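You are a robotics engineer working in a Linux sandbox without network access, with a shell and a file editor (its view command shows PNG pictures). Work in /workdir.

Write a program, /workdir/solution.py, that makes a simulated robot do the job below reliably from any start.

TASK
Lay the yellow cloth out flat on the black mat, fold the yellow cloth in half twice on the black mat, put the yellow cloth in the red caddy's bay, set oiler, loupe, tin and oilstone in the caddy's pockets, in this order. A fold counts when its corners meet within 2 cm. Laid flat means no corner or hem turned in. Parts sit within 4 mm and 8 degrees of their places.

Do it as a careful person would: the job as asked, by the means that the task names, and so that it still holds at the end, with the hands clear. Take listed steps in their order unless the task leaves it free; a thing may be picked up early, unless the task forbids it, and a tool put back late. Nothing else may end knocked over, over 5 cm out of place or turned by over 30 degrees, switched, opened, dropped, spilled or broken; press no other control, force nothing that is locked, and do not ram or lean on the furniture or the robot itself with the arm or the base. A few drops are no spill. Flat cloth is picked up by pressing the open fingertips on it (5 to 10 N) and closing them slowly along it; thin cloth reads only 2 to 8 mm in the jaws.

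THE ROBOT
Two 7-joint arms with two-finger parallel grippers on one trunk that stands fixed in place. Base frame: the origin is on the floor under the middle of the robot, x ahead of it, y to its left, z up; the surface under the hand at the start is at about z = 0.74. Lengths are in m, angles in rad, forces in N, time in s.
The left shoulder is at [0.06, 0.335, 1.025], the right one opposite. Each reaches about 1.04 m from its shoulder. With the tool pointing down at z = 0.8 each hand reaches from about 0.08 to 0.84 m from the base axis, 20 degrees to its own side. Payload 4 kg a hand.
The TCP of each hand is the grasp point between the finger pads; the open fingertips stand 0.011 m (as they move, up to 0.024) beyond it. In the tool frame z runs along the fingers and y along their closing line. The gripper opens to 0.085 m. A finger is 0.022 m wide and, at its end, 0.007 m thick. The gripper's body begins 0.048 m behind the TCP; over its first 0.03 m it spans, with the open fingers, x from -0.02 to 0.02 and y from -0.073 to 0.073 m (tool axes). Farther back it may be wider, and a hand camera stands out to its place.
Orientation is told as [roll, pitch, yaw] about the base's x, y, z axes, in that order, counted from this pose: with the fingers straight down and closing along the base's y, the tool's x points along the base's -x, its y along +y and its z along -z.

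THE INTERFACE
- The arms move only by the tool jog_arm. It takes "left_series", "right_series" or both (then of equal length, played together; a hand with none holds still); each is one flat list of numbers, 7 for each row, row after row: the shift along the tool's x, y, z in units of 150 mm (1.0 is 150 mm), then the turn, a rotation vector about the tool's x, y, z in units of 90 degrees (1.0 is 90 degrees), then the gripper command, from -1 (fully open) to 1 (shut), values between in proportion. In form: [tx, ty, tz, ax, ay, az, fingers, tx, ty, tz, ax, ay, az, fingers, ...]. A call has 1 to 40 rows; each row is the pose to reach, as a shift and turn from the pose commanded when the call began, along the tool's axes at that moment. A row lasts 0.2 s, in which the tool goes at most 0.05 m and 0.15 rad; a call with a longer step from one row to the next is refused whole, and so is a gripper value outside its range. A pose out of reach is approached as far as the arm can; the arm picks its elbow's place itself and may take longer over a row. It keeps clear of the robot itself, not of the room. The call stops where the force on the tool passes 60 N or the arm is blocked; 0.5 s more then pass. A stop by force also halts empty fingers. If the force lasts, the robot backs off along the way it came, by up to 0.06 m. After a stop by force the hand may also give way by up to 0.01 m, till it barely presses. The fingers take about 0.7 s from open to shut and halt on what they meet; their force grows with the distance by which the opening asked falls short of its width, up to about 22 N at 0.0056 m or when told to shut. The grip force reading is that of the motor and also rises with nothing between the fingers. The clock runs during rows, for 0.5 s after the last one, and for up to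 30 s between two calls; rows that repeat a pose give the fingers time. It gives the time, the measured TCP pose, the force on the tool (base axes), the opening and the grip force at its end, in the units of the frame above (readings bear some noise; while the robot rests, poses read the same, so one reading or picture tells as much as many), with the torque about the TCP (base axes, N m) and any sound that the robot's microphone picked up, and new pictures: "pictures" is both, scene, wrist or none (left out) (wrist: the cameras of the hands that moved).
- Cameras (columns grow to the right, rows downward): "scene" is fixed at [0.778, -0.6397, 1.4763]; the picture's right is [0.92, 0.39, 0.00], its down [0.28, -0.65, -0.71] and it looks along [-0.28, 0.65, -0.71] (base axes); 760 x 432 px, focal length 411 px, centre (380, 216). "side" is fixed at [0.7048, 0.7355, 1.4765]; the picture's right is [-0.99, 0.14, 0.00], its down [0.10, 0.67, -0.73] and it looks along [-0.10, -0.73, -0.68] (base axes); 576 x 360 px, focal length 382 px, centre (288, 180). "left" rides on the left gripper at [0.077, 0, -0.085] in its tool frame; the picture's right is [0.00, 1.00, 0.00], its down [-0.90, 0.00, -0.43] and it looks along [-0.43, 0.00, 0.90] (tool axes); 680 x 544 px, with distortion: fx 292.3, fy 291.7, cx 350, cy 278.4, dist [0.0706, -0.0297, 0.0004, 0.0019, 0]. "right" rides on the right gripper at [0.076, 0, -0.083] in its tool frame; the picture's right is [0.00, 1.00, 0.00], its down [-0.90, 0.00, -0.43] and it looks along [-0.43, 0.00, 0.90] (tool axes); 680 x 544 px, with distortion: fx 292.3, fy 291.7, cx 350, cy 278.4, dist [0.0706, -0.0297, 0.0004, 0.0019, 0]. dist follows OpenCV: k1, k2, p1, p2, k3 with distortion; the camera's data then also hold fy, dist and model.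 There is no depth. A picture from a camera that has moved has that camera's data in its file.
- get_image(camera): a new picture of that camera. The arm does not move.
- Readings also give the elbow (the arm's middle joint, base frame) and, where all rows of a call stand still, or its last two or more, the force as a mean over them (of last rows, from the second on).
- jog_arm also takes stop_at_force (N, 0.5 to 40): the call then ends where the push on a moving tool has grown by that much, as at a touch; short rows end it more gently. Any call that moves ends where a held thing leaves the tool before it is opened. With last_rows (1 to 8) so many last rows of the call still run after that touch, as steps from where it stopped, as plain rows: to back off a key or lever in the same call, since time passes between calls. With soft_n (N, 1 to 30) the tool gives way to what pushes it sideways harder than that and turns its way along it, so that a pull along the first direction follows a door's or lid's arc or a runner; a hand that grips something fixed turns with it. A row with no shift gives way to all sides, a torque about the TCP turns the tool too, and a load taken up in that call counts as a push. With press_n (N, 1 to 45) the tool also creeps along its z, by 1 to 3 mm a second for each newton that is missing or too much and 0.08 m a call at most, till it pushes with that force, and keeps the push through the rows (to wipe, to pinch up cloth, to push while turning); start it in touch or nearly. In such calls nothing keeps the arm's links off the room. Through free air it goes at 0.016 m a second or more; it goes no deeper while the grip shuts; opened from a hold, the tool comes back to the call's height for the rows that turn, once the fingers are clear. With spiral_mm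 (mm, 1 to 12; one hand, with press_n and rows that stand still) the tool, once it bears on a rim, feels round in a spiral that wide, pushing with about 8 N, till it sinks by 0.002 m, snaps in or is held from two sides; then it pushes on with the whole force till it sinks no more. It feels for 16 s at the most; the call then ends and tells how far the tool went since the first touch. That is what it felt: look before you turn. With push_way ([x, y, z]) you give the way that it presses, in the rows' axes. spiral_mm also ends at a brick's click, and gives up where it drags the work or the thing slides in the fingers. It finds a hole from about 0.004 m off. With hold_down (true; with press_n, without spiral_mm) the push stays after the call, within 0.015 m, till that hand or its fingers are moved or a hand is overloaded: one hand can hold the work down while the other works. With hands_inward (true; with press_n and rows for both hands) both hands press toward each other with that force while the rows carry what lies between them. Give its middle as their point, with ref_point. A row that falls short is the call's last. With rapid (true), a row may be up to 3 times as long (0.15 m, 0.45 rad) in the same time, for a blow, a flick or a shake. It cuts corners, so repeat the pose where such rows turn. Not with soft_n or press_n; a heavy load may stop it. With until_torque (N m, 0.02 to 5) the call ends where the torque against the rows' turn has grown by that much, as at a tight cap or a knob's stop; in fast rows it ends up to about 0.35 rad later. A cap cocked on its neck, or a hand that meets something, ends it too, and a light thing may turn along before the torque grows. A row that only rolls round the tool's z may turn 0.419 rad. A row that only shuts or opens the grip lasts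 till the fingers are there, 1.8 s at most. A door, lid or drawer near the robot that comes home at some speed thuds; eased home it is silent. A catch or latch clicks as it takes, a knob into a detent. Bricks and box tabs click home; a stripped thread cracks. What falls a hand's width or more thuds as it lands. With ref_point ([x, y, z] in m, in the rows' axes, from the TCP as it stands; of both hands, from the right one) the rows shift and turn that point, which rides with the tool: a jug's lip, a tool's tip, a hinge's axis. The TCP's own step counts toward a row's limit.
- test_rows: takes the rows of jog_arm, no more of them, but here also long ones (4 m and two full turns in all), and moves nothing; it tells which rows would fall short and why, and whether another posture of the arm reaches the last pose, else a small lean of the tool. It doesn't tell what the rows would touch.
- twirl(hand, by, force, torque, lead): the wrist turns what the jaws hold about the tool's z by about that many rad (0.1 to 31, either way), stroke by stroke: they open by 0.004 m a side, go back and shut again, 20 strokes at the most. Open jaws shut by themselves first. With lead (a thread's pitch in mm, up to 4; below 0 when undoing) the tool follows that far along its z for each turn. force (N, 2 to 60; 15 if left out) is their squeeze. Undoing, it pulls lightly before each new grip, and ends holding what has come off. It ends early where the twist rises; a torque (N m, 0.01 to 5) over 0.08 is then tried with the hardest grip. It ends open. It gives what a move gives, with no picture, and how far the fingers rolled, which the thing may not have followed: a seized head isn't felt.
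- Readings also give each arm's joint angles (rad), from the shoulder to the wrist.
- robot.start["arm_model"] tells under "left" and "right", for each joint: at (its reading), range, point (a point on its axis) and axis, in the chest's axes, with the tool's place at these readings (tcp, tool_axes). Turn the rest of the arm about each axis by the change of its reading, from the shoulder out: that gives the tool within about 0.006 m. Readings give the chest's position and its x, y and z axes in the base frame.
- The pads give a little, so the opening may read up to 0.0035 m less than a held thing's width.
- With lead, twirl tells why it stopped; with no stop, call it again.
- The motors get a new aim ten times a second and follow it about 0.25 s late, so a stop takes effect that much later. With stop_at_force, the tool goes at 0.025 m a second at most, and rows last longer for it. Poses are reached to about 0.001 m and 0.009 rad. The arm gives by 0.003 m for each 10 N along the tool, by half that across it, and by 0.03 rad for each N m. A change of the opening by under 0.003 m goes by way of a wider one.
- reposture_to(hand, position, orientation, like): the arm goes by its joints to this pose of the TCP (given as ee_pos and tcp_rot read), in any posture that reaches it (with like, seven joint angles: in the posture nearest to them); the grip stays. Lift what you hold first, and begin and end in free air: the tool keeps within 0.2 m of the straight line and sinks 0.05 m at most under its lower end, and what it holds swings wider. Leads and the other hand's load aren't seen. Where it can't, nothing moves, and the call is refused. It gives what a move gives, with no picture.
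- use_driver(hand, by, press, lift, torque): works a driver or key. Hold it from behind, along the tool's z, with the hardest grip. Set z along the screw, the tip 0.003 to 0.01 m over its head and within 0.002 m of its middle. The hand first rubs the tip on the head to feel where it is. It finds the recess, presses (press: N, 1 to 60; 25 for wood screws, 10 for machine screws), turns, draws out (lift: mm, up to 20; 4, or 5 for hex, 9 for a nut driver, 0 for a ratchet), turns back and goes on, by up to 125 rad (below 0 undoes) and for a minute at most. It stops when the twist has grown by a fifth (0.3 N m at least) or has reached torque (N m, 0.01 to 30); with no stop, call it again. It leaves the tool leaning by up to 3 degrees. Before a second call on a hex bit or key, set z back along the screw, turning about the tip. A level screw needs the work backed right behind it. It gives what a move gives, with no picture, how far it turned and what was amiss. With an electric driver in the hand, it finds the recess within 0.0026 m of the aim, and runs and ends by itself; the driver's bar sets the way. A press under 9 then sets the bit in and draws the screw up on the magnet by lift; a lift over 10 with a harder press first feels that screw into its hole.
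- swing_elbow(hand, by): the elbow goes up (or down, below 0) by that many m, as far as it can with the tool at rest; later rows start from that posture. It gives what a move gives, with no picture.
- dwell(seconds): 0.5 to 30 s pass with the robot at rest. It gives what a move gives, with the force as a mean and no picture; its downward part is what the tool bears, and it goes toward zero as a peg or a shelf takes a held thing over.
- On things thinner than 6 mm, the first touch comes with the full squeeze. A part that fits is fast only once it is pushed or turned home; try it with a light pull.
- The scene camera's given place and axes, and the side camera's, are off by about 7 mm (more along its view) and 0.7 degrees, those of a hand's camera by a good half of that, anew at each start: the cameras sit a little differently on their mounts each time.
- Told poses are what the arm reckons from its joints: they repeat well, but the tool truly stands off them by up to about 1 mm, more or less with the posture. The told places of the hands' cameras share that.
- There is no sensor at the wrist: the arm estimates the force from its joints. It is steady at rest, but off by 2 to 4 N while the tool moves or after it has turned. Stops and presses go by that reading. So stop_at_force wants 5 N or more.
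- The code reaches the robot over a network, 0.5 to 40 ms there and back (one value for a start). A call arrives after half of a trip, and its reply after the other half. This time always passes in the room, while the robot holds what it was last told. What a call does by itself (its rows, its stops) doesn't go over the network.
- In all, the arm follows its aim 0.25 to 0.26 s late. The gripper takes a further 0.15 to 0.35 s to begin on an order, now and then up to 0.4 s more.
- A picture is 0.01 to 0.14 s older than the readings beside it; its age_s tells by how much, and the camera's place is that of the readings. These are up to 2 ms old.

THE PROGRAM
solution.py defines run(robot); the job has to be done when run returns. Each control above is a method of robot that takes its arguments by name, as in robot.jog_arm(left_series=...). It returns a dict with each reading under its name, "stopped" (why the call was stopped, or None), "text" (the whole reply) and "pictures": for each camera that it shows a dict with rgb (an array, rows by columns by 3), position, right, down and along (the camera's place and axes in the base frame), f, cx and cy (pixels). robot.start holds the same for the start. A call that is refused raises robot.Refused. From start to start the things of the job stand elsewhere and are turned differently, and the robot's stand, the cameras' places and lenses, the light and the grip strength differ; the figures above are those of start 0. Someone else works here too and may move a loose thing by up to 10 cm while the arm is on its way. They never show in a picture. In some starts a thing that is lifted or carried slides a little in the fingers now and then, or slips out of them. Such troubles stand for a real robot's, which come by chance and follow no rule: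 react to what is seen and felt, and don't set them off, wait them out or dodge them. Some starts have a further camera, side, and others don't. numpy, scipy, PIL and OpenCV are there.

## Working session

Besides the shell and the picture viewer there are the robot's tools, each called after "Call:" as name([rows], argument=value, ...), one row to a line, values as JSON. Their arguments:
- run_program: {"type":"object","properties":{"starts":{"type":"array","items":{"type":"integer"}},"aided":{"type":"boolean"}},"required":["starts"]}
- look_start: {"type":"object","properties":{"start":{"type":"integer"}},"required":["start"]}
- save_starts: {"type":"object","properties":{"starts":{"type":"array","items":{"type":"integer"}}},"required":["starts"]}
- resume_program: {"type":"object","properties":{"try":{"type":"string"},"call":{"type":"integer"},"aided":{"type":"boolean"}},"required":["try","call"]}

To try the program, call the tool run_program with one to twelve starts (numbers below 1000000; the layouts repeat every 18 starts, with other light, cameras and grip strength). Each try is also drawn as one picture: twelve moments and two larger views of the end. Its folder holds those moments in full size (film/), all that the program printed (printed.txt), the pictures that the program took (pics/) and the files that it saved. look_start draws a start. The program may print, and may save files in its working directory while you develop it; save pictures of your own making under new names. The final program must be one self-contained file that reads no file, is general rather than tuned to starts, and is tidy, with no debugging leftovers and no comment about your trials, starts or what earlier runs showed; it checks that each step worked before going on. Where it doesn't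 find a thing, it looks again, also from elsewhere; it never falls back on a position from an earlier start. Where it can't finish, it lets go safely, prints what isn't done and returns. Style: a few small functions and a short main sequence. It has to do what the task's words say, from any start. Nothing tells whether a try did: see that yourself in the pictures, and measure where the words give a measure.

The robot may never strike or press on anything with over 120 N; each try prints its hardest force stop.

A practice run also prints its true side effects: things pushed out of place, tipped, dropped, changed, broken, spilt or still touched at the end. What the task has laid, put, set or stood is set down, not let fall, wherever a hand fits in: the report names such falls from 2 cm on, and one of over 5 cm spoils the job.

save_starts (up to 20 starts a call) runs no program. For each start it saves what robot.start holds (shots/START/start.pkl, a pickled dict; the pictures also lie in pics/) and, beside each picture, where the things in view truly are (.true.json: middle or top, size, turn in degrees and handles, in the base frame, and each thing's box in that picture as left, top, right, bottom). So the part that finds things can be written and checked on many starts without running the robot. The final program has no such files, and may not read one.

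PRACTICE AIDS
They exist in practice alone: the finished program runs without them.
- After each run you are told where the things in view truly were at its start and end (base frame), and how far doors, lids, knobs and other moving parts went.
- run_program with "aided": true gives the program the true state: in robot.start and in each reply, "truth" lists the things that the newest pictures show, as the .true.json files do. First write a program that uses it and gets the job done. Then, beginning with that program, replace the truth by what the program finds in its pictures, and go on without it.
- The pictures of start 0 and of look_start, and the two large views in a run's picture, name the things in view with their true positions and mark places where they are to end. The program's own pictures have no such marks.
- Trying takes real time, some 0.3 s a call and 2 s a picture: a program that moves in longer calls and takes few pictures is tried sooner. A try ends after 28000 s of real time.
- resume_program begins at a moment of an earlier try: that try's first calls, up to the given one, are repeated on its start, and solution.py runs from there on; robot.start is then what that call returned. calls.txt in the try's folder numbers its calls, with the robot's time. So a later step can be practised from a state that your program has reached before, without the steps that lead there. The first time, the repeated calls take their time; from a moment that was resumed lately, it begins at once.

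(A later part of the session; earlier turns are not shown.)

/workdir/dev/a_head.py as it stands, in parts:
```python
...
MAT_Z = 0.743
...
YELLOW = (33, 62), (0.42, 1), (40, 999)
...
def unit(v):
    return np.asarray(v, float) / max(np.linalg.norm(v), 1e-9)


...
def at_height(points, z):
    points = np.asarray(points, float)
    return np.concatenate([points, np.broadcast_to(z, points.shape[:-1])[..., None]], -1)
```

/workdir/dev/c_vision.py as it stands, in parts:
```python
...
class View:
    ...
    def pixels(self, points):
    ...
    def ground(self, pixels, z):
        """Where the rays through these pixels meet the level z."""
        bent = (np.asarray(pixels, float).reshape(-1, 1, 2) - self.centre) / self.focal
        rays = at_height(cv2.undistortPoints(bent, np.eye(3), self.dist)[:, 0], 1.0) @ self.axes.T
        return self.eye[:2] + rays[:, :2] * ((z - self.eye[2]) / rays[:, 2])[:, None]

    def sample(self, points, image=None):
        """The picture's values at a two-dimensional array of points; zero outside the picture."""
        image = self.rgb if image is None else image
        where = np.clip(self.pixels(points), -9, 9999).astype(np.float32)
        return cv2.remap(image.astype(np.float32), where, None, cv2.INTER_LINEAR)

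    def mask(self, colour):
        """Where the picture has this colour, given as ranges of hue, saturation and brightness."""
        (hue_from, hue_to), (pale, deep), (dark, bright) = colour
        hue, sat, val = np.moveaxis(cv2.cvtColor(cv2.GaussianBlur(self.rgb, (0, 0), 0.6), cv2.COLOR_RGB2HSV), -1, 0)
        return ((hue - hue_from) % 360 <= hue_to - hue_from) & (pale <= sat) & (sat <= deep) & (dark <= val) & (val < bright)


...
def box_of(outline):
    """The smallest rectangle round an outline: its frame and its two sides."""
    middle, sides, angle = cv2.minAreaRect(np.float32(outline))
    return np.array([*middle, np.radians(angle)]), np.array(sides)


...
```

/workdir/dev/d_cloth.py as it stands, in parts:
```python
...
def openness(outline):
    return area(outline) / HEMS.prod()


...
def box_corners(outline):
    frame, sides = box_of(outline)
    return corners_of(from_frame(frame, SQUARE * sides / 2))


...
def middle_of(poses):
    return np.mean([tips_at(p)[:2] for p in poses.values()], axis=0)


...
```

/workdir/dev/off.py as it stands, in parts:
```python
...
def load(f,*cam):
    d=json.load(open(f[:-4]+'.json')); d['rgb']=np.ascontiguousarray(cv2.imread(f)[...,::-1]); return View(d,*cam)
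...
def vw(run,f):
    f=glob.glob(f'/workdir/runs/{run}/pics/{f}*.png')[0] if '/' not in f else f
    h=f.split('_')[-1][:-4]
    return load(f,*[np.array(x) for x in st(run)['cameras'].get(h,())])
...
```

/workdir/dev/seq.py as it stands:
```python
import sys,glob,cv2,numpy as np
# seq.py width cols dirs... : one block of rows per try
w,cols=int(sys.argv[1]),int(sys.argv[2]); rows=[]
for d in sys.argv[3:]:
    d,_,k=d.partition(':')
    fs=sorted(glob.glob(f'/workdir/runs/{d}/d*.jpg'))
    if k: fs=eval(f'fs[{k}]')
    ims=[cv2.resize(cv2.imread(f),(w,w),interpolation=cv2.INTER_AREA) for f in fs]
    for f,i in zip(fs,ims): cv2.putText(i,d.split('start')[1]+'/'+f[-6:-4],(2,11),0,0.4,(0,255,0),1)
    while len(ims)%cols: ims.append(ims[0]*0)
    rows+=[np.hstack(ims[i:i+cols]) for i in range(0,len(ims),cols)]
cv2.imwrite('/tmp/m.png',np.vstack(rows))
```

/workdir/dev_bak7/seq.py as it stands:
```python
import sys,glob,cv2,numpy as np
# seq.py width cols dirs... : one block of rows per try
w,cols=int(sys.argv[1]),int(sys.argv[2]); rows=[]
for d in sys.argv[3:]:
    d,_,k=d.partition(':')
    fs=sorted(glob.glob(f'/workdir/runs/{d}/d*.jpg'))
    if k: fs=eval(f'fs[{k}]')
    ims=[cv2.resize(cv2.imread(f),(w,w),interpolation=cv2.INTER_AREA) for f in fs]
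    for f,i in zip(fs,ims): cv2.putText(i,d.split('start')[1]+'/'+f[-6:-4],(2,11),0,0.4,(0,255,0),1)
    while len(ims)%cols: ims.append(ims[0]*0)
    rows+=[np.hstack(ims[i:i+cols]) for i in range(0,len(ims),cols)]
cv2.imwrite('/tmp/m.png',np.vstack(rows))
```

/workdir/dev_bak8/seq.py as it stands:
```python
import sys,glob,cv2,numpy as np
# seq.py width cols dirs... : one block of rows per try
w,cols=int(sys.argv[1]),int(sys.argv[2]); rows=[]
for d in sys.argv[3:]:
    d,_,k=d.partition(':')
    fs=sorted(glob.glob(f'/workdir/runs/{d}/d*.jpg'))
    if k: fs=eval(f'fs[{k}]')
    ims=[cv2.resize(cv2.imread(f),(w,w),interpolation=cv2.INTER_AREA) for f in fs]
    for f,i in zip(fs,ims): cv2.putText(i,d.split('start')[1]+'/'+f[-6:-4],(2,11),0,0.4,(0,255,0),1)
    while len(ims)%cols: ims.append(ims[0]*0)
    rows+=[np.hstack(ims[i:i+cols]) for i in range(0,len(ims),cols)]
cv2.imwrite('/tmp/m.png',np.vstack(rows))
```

```bash
cd /workdir && cat > dev/packe.py <<'E'
exec(open('/workdir/dev/off.py').read())
P=[p for p in pickle.load(open('/tmp/packs.pkl','rb')) if p['tag']!='strip']
sp=lambda K:np.linalg.norm((K[:,None]-K)[...,:2],axis=2).max()*1000
R=[];seen=set(); ims=[]
for p in P:
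    K=p['K']; key=(p['run'],round(K[2,1],2),round(sp(K)/3))
    if sp(K)>60 or key in seen: continue
    seen.add(key); v=vw(p['run'],p['file']); o=p['outline']
    fr,sd=box_of(o); C=box_corners(o); i=np.linalg.norm(C-K[2,:2],axis=1).argmin(); T=v.ground(v.pixels(K[0]),MAT_Z+0.002)[0]
    for a,b in ((1,-1),(-1,1)):
        ins,alo=unit(C[(i+a)%4]-C[i]),unit(C[(i+b)%4]-C[i]); d=np.arange(0,0.06,0.0005); s=np.arange(0.012,0.05,0.001); best=[]
        for sl in np.linspace(-0.2,0.2,9):
            pts=at_height(C[i]+(d[None,:,None]+sl*(s[:,None,None]-0.006))*ins+s[:,None,None]*alo,MAT_Z+0.002)
            g=np.log(v.sample(pts)[...,1]+1); m=v.sample(pts,v.mask(YELLOW))>0.99; m=ndimage.minimum_filter1d(m,9,axis=1)
            gr=ndimage.gaussian_filter1d(g,1.5,axis=1,order=1)*m; pr=np.median(gr,0); pr=pr-ndimage.median_filter(pr,25)
            best.append(np.abs(pr))
        r=np.max(best,0)*1000; t=(T-C[i])@ins
        R.append((t*1000,r[np.abs(d-t)<0.003].max(initial=0),r[d>t+0.007].max(initial=0),r[d>max(t+0.007,0.018)].max(initial=0),np.median(r[30:]),p['run'][:3]+p['run'][9:],(K[0,2]-MAT_Z)*1000))
R.sort()
for r in R:
    if r[0]>10: print('%3.0f  true %4.1f  false %4.1f %4.1f noise %4.1f %s z%.0f'%r)
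print(np.percentile([r[3] for r in R],[50,75,90,95,100]))
E
python3 dev/packe.py
```

```text
 10  true 33.8  false  7.0  7.0 noise  2.5 10836 z4
 10  true 73.1  false  5.4  5.4 noise  2.9 10116 z20
 10  true 37.7  false  7.7  7.7 noise  2.9 1006 z11
 10  true 71.4  false  5.4  5.4 noise  2.9 10111 z17
 11  true 40.0  false 19.7 19.7 noise  4.3 10852 z13
 11  true 46.9  false  4.2  4.2 noise  2.4 1001 z22
 11  true 16.7  false 21.9 21.9 noise  2.8 1009 z5
 11  true 111.4  false 15.4 15.4 noise  4.0 1003 z11
 11  true 79.3  false 16.7 16.7 noise  2.9 10848 z11
 11  true 85.8  false  7.3  7.3 noise  3.5 1025 z20
 11  true 78.7  false 10.7 10.7 noise  3.2 10847 z13
 12  true 22.1  false  3.9  3.9 noise  2.1 0997 z9
 12  true 40.3  false  7.0  7.0 noise  3.7 1003 z11
 12  true 91.5  false  5.7  5.7 noise  2.9 10849 z9
 12  true 88.5  false  6.6  6.6 noise  3.6 10844 z13
 12  true 61.4  false  4.3  4.3 noise  2.7 1006 z11
 12  true 37.8  false  7.1  7.1 noise  2.6 1010 z21
 13  true 18.8  false  4.9  4.9 noise  2.9 10111 z13
 13  true 94.0  false 21.3 21.3 noise  4.0 10852 z13
 14  true 15.3  false  4.8  4.8 noise  2.4 1005 z17
 14  true 42.8  false  7.4  7.4 noise  2.4 10010 z20
 14  true 15.1  false  6.8  6.8 noise  3.6 1020 z17
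 14  true  6.2  false  4.7  4.7 noise  2.6 10115 z16
 15  true  7.9  false  4.8  4.8 noise  2.5 10938 z4
 15  true  4.1  false  4.3  4.3 noise  2.1 10113 z6
 15  true 27.3  false  5.7  5.7 noise  3.2 10848 z11
 16  true 43.3  false  6.2  6.2 noise  3.5 1014 z13
 16  true 83.6  false  5.1  5.1 noise  2.9 1008 z18
 16  true 22.4  false  4.1  4.1 noise  2.9 10847 z13
 16  true  8.2  false  3.9  3.9 noise  2.1 10838 z1
 17  true 47.8  false 14.1 14.1 noise  4.1 10116 z20
 17  true 23.5  false  6.0  6.0 noise  3.2 10849 z17
 18  true  9.8  false 11.0 11.0 noise  3.8 1026 z18
 18  true 35.9  false 29.0 29.0 noise  3.6 1014 z10
 18  true 44.0  false  4.4  4.4 noise  2.7 10114 z12
 19  true 48.0  false  4.9  4.9 noise  2.9 11038 z5
 19  true 59.2  false  5.8  5.8 noise  3.8 1028 z13
 19  true 26.6  false  6.0  6.0 noise  2.9 1006 z8
 19  true 28.7  false  7.0  7.0 noise  3.2 1014 z11
 20  true 36.9  false  3.6  3.6 noise  1.8 1017 z22
 20  true 30.9  false  4.6  4.6 noise  3.3 1006 z8
 20  true 20.9  false  5.3  5.3 noise  2.6 1029 z11
 20  true 28.8  false  5.5  5.5 noise  3.0 1023 z20
 20  true  3.0  false  3.3  3.3 noise  2.1 10115 z17
 23  true 110.3  false 17.6 17.6 noise 10.0 1019 z19
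 25  true 62.8  false  7.1  7.1 noise  4.1 1005 z18
 25  true 13.9  false  3.3  3.3 noise  2.2 11038 z5
 26  true 11.7  false  3.6  3.6 noise  2.7 10844 z11
 27  true  9.7  false 23.0 23.0 noise  4.7 1009 z5
 29  true  4.5  false  4.9  4.9 noise  3.1 10115 z17
 31  true 17.9  false  5.6  5.6 noise  4.1 1014 z13
 32  true  4.6  false  3.0  3.0 noise  2.4 10113 z6
 33  true  3.5  false  4.9  4.9 noise  3.2 10115 z16
 33  true 24.8  false 13.7 13.7 noise  3.4 1014 z12
 40  true 12.0  false  3.2  3.2 noise  3.5 10110 z18
 50  true  9.8  false 19.7 19.7 noise  3.6 10110 z5
[ 4.97121906  6.00042415  7.52106738 16.36141706 28.9591198 ]
```

```bash
cd /workdir && python3 dev/sum.py 108 | cut -c1-420; grep -h "CLINGS" runs/108_*/log.txt | awk '$3>0.05{printf "%.2f ", $3}'; python3 dev/seq.py 220 8 108_start40 108_start42
```

```text
start36 o28 f46 X miss#47 SLIP h47 miss#64 f48 o48 f43 f51 h70 d87 d98 fold1100@361 strip<13> end<36/36>@442 f27 X miss#183 f28 h34 h43 f48 h57 d80 d82 h89 X SLIP h87 TimeoutError: cap @762
start38 o23 h46 d80 d86 fold199@151 strip<11> UNWIND end<28/28>@237 o28 o23 f41 f41 h71 d81 w87 i98 w98 d97 fold1100@488 strip<8> UNWIND stow<8/10> end<8/11>@605 OK @605
start40 o20 f44 h50 d77 d96 i99 d99 d99 i98 fold198@254 strip<28> GIVEUP o26 h42 d75 d76 d82 h83 miss#192 d79 d77 d83 h82 miss#231 d77 d79 d84 h82 miss#270 d75 d77 d83 o82 h49 d74 TimeoutError: cap @762
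start41 o24 f28 h41 d79 d95 w94 d91 w93 d88 i100 w100 d90 i100 h100 X SLIP h95 w87 d89 d91 h90 X SLIP o89 h41 d74 w97 w94 w95 h91 d80 d98 i98 fold198@741 TimeoutError: cap @760
start42 o23 f38 h62 d87 d98 i98 d98 w98 i96 h97 ~ SLIP f31 f51 ~ X SLIP o51 f33 h41 X h42 h62 X h63 h65 h59 o63 f43 h50 h63 TimeoutError: cap @761
start44 o28 f34 h55 h71 d78 d91 fold199@207 strip<16> GIVEUP o22 h39 f44 h62 d89 d98 fold1100@443 strip<7> UNWIND stow<14/17> end<27/28>@563 OK @563
start47 o23 f38 X SLIP f40 h38 h62 d71 d95 d97 fold1100@286 strip<15> end<17/20>@362 o25 o22 f42 h48 d75 d81 i99 d99 d98 fold199@582 strip<29> GIVEUP o23 h38 d87 d94 TimeoutError: cap @760
start48 o22 X o23 o21 h45 h51 d77 d91 i96 d96 d94 fold199@283 strip<6> stow<33/33> stow<12/14> stow<14/15> end<18/18>@430 o27 f37 X Failure (caught) the arms would have met Traceback (most recent call l @495
start49 o23 f33 f33 o37 f40 h46 d79 d82 d92 w93 i97 fold198@324 strip<10> UNWIND stow<13/21> end<21/26>@439 OK o26 f49 h45 d80 d85 i96 w97 d97 fold198@631 strip<6> UNWIND stow<11/11> stow<11/12> TimeoutError: cap @762
start50 o23 f28 h45 ~ X h45 d80 d86 i98 d96 d92 fold1100@270 strip<5> UNWIND stow<14/18> end<6/11>@388 OK o26 f35 h40 d72 d75 d91 d98 fold199@554 strip<34> GIVEUP o24 f42 h47 d78 d82 fold197@750 TimeoutError: cap @761
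start51 o25 f42 h33 d76 d88 fold197@185 strip<9> UNWIND stow<21/21> end<16/16>@296 OK o27 o20 h39 h46 X SLIP h48 h42 o40 h49 d75 d89 d90 d94 d98 i97 d97 d97 i97 h97 d98 w99 TimeoutError: cap @760
start52 o24 f32 X SLIP f32 h37 d79 d92 i98 fold196@240 strip<15> end<24/25>@314 f26 f31 f45 f40 h46 miss#189 h51 d81 d91 w94 d86 h91 miss#245 d93 d98 fold199@649 strip<19> UNWIND end<31/31>@730 o25 TimeoutError: cap @761
0.12 0.41 0.40 0.21 0.17 0.58 0.58 0.38 0.50 0.50 0.49 0.69 0.34 0.37 0.31 0.47 0.93 0.61 0.24 0.26 
```

View /tmp/m.png

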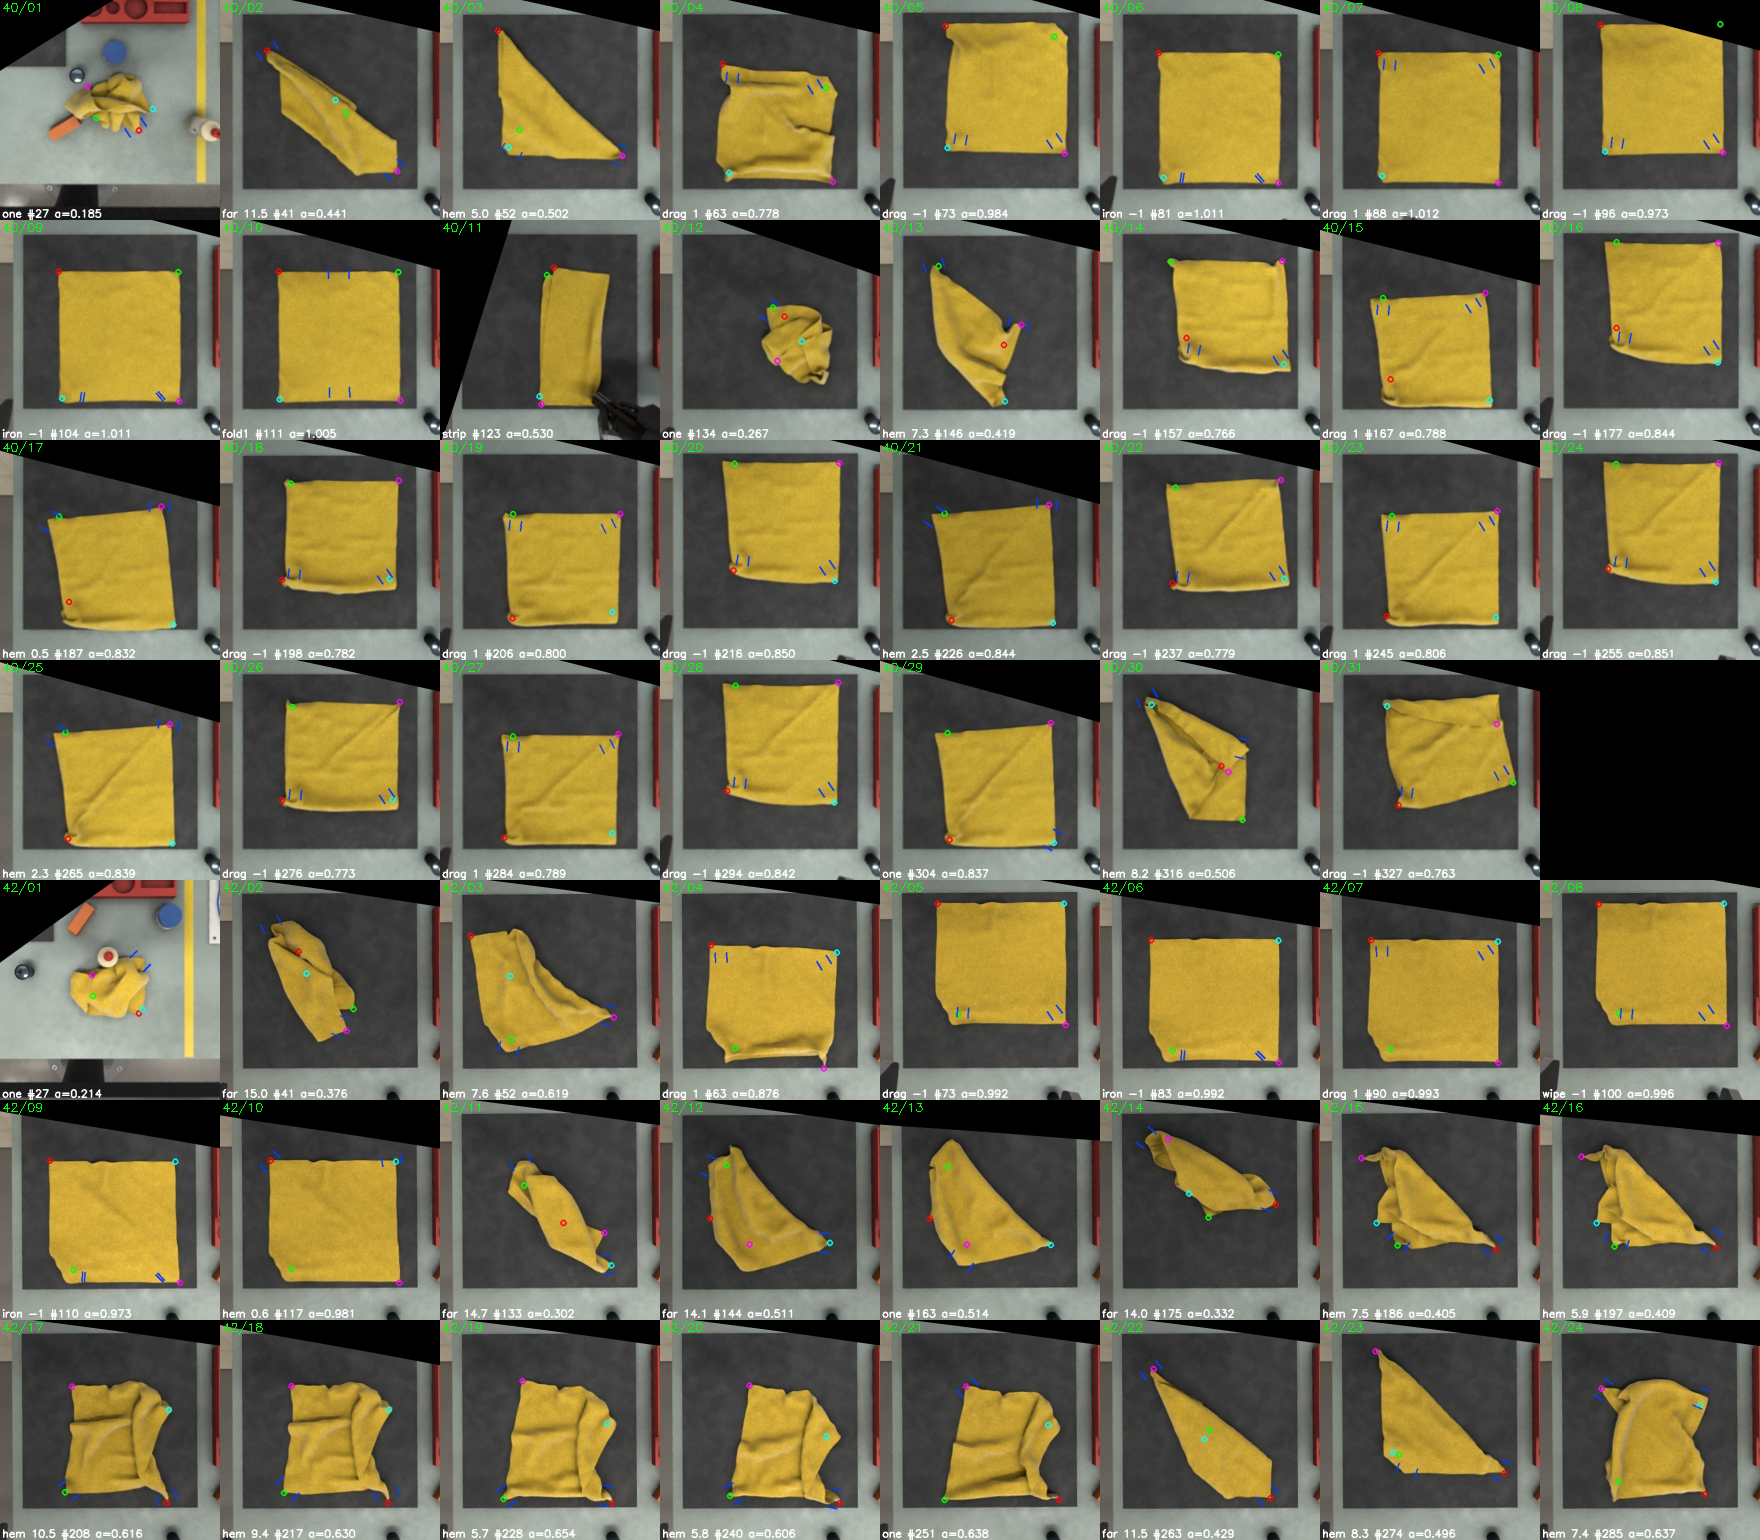

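```bash
cd /workdir && grep -E "^  #(190|191|192|193|194|195) " runs/108_start40/log.txt | cut -c1-520; echo; grep -E "MISS" runs/108_start52/log.txt runs/108_start36/log.txt | cut -c1-480; echo; grep -B8 -A28 "Failure (caught)" runs/108_start48/log.txt | cut -c1-260 | grep -v "^    " | tail -32
```

```text
  #190 t=447.8 real=920 {'stop_at_force': 10} | l [0.764, 0.33, 0.772, 0.985, -0.003, 0.004] gap=0.038 F=[-0.3, 0.7, -1.9] | r [0.785, 0.083, 0.775, -0.046, 0.519, -0.027] gap=0.038 F=[1.6, 2.0, 0.7]
  #191 t=453.4 real=936 {'press_n': 9, 'push_way': [-0.2580487304419443, 0.0012396119738723736, 0.9661311070861216]} | l [0.764, 0.328, 0.768, 0.976, 0.006, -0.003] gap=0.0032 F=[-0.4, 0.5, 9.7] | r [0.792, 0.089, 0.77, -0.039, 0.529, -0.006] gap=0.002 F=[0.3, 5.1, 9.6]
  #192 t=455.2 real=942  | l [0.762, 0.327, 0.782, 0.976, 0.002, -0.004] gap=0.0032 F=[-1.1, 0.6, -1.7] | r [0.79, 0.083, 0.777, -0.039, 0.517, -0.022] gap=0.0016 F=[0.6, 3.9, 0.0] MISS 0.016 q=[0.679, 1.335, 0.253, 0.489, 0.101, 0.927, -0.752]
  #193 t=459.8 real=957  | l [0.501, 0.292, 1.082, 0.844, 0.001, -0.001] gap=0.0032 F=[0.1, 1.1, -2.4] | r [0.508, 0.045, 1.082, -0.177, 0.0, 0.007] gap=0.0016 F=[-1.6, 3.5, -0.9]
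  #194 t=463.5 real=971  | l [0.845, 0.296, 0.773, 0.841, 0.24, -0.007] gap=0.0032 F=[-1.9, 0.1, -2.9] | r [0.848, 0.041, 0.776, -0.166, 0.487, 0.231] gap=0.0016 F=[-0.2, 2.2, -0.8]
  #195 t=464.8 real=974  | l [0.845, 0.296, 0.773, 0.841, 0.24, -0.007] gap=0.038 F=[-1.2, 1.8, -2.6] | r [0.848, 0.04, 0.775, -0.166, 0.487, 0.231] gap=0.0384 F=[-1.6, 2.1, 0.1]

runs/108_start52/log.txt:  #189 t=469.4 real=1101  | l [0.833, 0.273, 0.785, 0.343, 0.23, 0.082] gap=0.0016 F=[1.3, -1.0, 0.4] | r [0.7, 0.028, 0.781, -0.692, 0.169, -0.138] gap=0.002 F=[-0.7, 0.2, -2.5] MISS 0.012 q=[0.553, 1.29, -0.213, 0.485, 0.428, 1.332, -1.393]
runs/108_start52/log.txt:  #245 t=603.0 real=1327  | l [0.814, 0.258, 0.78, 0.638, 0.182, 0.132] gap=0.0016 F=[-0.1, -0.4, -2.9] MISS 0.013 q=[0.227, 1.265, 0.298, 0.541, -0.136, 1.189, -0.754] | r [0.814, 0.015, 0.781, -0.234, 0.509, -0.123] gap=0.0013 F=[0.4, -1.3, 0.6]
runs/108_start36/log.txt:  #47 t=110.7 real=199  | l [0.875, 0.325, 0.881, 0.756, 0.423, 0.338] gap=0.0375 F=[1.4, -1.3, 0.7] | r [0.667, 0.12, 0.878, 1.669, 0.015, 0.333] gap=0.0381 F=[0.2, 2.7, -3.5] MISS 0.013 q=[0.379, 1.218, -0.75, 0.501, 0.447, 1.316, 0.99]
runs/108_start36/log.txt:  #64 t=149.4 real=267  | l [0.551, 0.145, 0.785, 0.444, 0.004, -0.001] gap=0.0025 F=[-1.1, 0.1, -0.3] | r [0.772, 0.103, 0.78, 1.13, 0.211, 0.447] gap=0.0019 F=[-2.5, 2.0, -1.8] MISS 0.012 q=[0.316, 1.396, -0.689, 0.445, 0.396, 0.986, 0.642]
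runs/108_start36/log.txt:  #183 t=462.1 real=1043  | l [0.689, 0.228, 0.879, -0.831, -0.003, 0.0] gap=0.0381 F=[0.7, -0.4, -1.9] | r [0.822, 0.079, 0.879, 0.249, 0.553, 0.153] gap=0.0381 F=[0.3, -1.0, -3.1] MISS 0.013 q=[0.464, 1.211, -0.374, 0.517, 0.606, 0.92, -0.499]

  #215 t=476.2 real=1130  | l [0.598, -0.397, 0.823, -0.939, 0.4, -0.552] gap=0.038 F=[3.4, 5.9, 1.1] | r [0.851, -0.384, 0.823, 0.566, 0.309, 0.178] gap=0.038 F=[1.0, -0.3, -0.2]
  #216 t=478.7 real=1132 {'stop_at_force': 10} | l [0.6, -0.397, 0.774, -0.94, 0.401, -0.546] gap=0.038 F=[-0.8, -0.2, -0.1] | r [0.851, -0.384, 0.775, 0.563, 0.284, 0.185] gap=0.038 F=[-1.1, 1.2, 1.0]
  #217 t=488.4 real=1156 {'press_n': 9, 'push_way': [-0.4864311966583224, 0.003182506847787784, 0.8737130893878816]} | l [0.604, -0.4, 0.77, -0.945, 0.422, -0.556] gap=0.0032 F=[0.6, -1.5, 2.2] | r [0.85, -0.385, 0.77, 0.569, 0.289, 0.183] gap=0.002 F=[-1.9, 1
  #218 t=490.8 real=1163 {'press_n': 9, 'push_way': [-0.49690054755780827, 0.0064376802807111855, 0.8677836147965423]} | l [0.601, -0.4, 0.77, -0.94, 0.408, -0.558] gap=0.0 F=[-1.3, 0.8, 9.3] | r [0.851, -0.385, 0.77, 0.562, 0.301, 0.181] gap=0.002 F=[-4.3, 1.
PINCH FAILED
  #219 t=493.0 real=1169  | l [0.6, -0.399, 0.77, -0.94, 0.408, -0.558] gap=0.038 F=[0.0, -1.2, 0.3] | r [0.85, -0.385, 0.77, 0.562, 0.301, 0.181] gap=0.038 F=[-1.9, 0.6, 0.3]
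  #220 t=494.5 real=1171  | l [0.601, -0.398, 0.879, -0.939, 0.422, -0.58] gap=0.038 F=[-0.4, 0.3, -0.3] | r [0.85, -0.385, 0.881, 0.563, 0.333, 0.183] gap=0.038 F=[-0.9, 1.4, -0.5]
CLINGS? left 0.47414127
Failure (caught) the arms would have met Traceback (most recent call last):
  File "solution.py", line 1171, in put_cloth_away
  File "solution.py", line 975, in spread
  File "solution.py", line 875, in drape
  File "solution.py", line 776, in pinch
  File "solution.py", line 791, in let_go
  File "solution.py", line 805, in clings
  File "solution.py", line 765, in rise
  File "solution.py", line 710, in carry
  File "solution.py", line 255, in move
<run_path>.Failure: the arms would have met

  #222 t=495.7 real=1173  | l [0.602, -0.398, 0.879, -0.939, 0.422, -0.58] gap=0.046 F=[-0.3, -1.2, -0.3]
```

```bash
cd /workdir && cat > dev/flip.py <<'E'
exec(open('/workdir/dev/off.py').read())
R=[]
for r in sys.argv[1:]:
  for d in sorted(glob.glob(f'/workdir/runs/{r}_start*')):
    P=sorted([pickle.load(open(f,'rb')) for f in glob.glob(d+'/d*.pkl')],key=lambda p:p['call']); P=[p for p in P if p['truth']]
    sg=lambda p:np.sign(cv2.contourArea(np.float32(np.array(p['truth']['own_corners'])[:,:2]),True))
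    for i,p in enumerate(P[:-1]):
        if p['tag'][:3]=='hem' and openness(p['outline'])>0.7:
            j=i+1
            while j<len(P)-1 and P[j]['tag'][:4] in('drag','wipe','iron','uncu'): j+=1
            m=middle_of(p['poses'])-p['outline'].mean(0); which='far' if m[0]>0.06 else 'near' if m[0]<-0.06 else 'side'
            R.append((sg(p)!=sg(P[i+1]),openness(p['outline']),f"{d.split('/')[-1]:12s} {which:4s} {openness(p['outline']):.2f} -> {openness(P[i+1]['outline']):.2f} -> {openness(P[j]['outline']):.2f} {P[j]['tag'][:5]} n={j-i-1}"))
for r in sorted(R): print('FLIP' if r[0] else 'same',r[2])
E
python3 dev/flip.py 09? 100 101 102 108
```

```text
same 101_start13  near 0.70 -> 0.70 -> 0.70 hem 3 n=0
same 108_start38  near 0.71 -> 0.81 -> 1.02 fold1 n=5
same 108_start36  near 0.71 -> 0.88 -> 1.02 fold1 n=2
same 102_start6   near 0.71 -> 0.77 -> 1.02 nip 1 n=2
same 108_start44  near 0.71 -> 0.78 -> 1.00 fold1 n=2
same 101_start14  side 0.71 -> 0.96 -> 1.00 fold1 n=1
same 100_start10  near 0.72 -> 0.92 -> 1.01 fold1 n=2
same 102_start16  far  0.75 -> 0.74 -> 0.76 one n=2
same 101_start0   near 0.83 -> 0.84 -> 1.02 fold1 n=3
same 100_start12  far  0.83 -> 0.93 -> 1.01 fold1 n=1
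same 108_start40  far  0.83 -> 0.78 -> 0.84 hem 2 n=3
same 108_start40  far  0.84 -> 0.77 -> 0.84 one n=3
same 101_start7   far  0.84 -> 0.84 -> 0.99 hem 0 n=4
same 102_start0   near 0.84 -> 0.86 -> 1.00 nip 1 n=2
same 108_start40  far  0.84 -> 0.78 -> 0.84 hem 2 n=3
same 101_start12  near 0.85 -> 0.87 -> 0.99 one n=4
same 102_start0   far  0.85 -> 0.83 -> 0.87 hem 0 n=3
same 100_start12  far  0.87 -> 0.83 -> 0.83 hem 1 n=0
same 102_start0   far  0.87 -> 0.84 -> 0.84 hem 1 n=0
same 101_start7   side 0.87 -> 0.84 -> 0.84 hem 7 n=0
same 100_start1   far  0.89 -> 0.93 -> 1.01 fold1 n=4
same 102_start15  far  0.90 -> 0.88 -> 0.92 hem 0 n=3
same 101_start7   side 0.91 -> 0.87 -> 0.87 hem 0 n=0
same 108_start36  far  0.91 -> 0.88 -> 0.88 hem 0 n=0
same 108_start41  far  0.92 -> 0.90 -> 0.90 one n=0
same 102_start15  far  0.92 -> 0.90 -> 0.90 one n=0
same 108_start52  far  0.93 -> 0.94 -> 1.01 fold1 n=2
same 108_start41  near 0.93 -> 0.83 -> 1.01 fold1 n=3
same 101_start12  near 1.00 -> 0.95 -> 0.95 hem 5 n=0
same 102_start15  near 1.01 -> 0.97 -> 0.97 hem 3 n=0
same 102_start11  far  1.01 -> 0.98 -> 0.98 hem 1 n=0
same 102_start14  side 1.01 -> 1.00 -> 1.00 one n=0
same 108_start41  far  1.01 -> 0.96 -> 0.96 hem 3 n=0
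FLIP 101_start12  far  0.88 -> 0.24 -> 0.24 hem 8 n=0
FLIP 101_start12  near 0.95 -> 0.82 -> 0.85 hem 5 n=3
FLIP 108_start41  near 0.96 -> 0.89 -> 0.92 hem 4 n=3
FLIP 102_start4   near 0.97 -> 0.86 -> 1.00 drag  n=2
FLIP 102_start15  near 0.97 -> 0.83 -> 0.83 drag  n=0
FLIP 108_start42  far  0.98 -> 0.30 -> 0.30 far 1 n=0
FLIP 108_start51  far  0.98 -> 1.00 -> 1.01 wipe  n=1
FLIP 102_start11  far  0.98 -> 0.76 -> 0.99 one n=4
FLIP 102_start8   side 0.99 -> 0.94 -> 1.02 hem 0 n=4
FLIP 101_start7   far  0.99 -> 0.94 -> 1.02 fold1 n=4
FLIP 102_start14  side 1.00 -> 0.90 -> 1.01 hem 0 n=4
FLIP 102_start11  near 1.00 -> 0.91 -> 1.01 hem 0 n=5
FLIP 102_start15  near 1.01 -> 0.75 -> 0.90 hem 1 n=3
FLIP 102_start14  near 1.01 -> 0.93 -> 1.01 hem 0 n=4
FLIP 101_start15  near 1.01 -> 0.81 -> 1.02 fold1 n=4
FLIP 100_start6   far  1.02 -> 0.97 -> 1.01 fold1 n=2
FLIP 102_start8   near 1.02 -> 0.92 -> 1.02 nip 1 n=3
```

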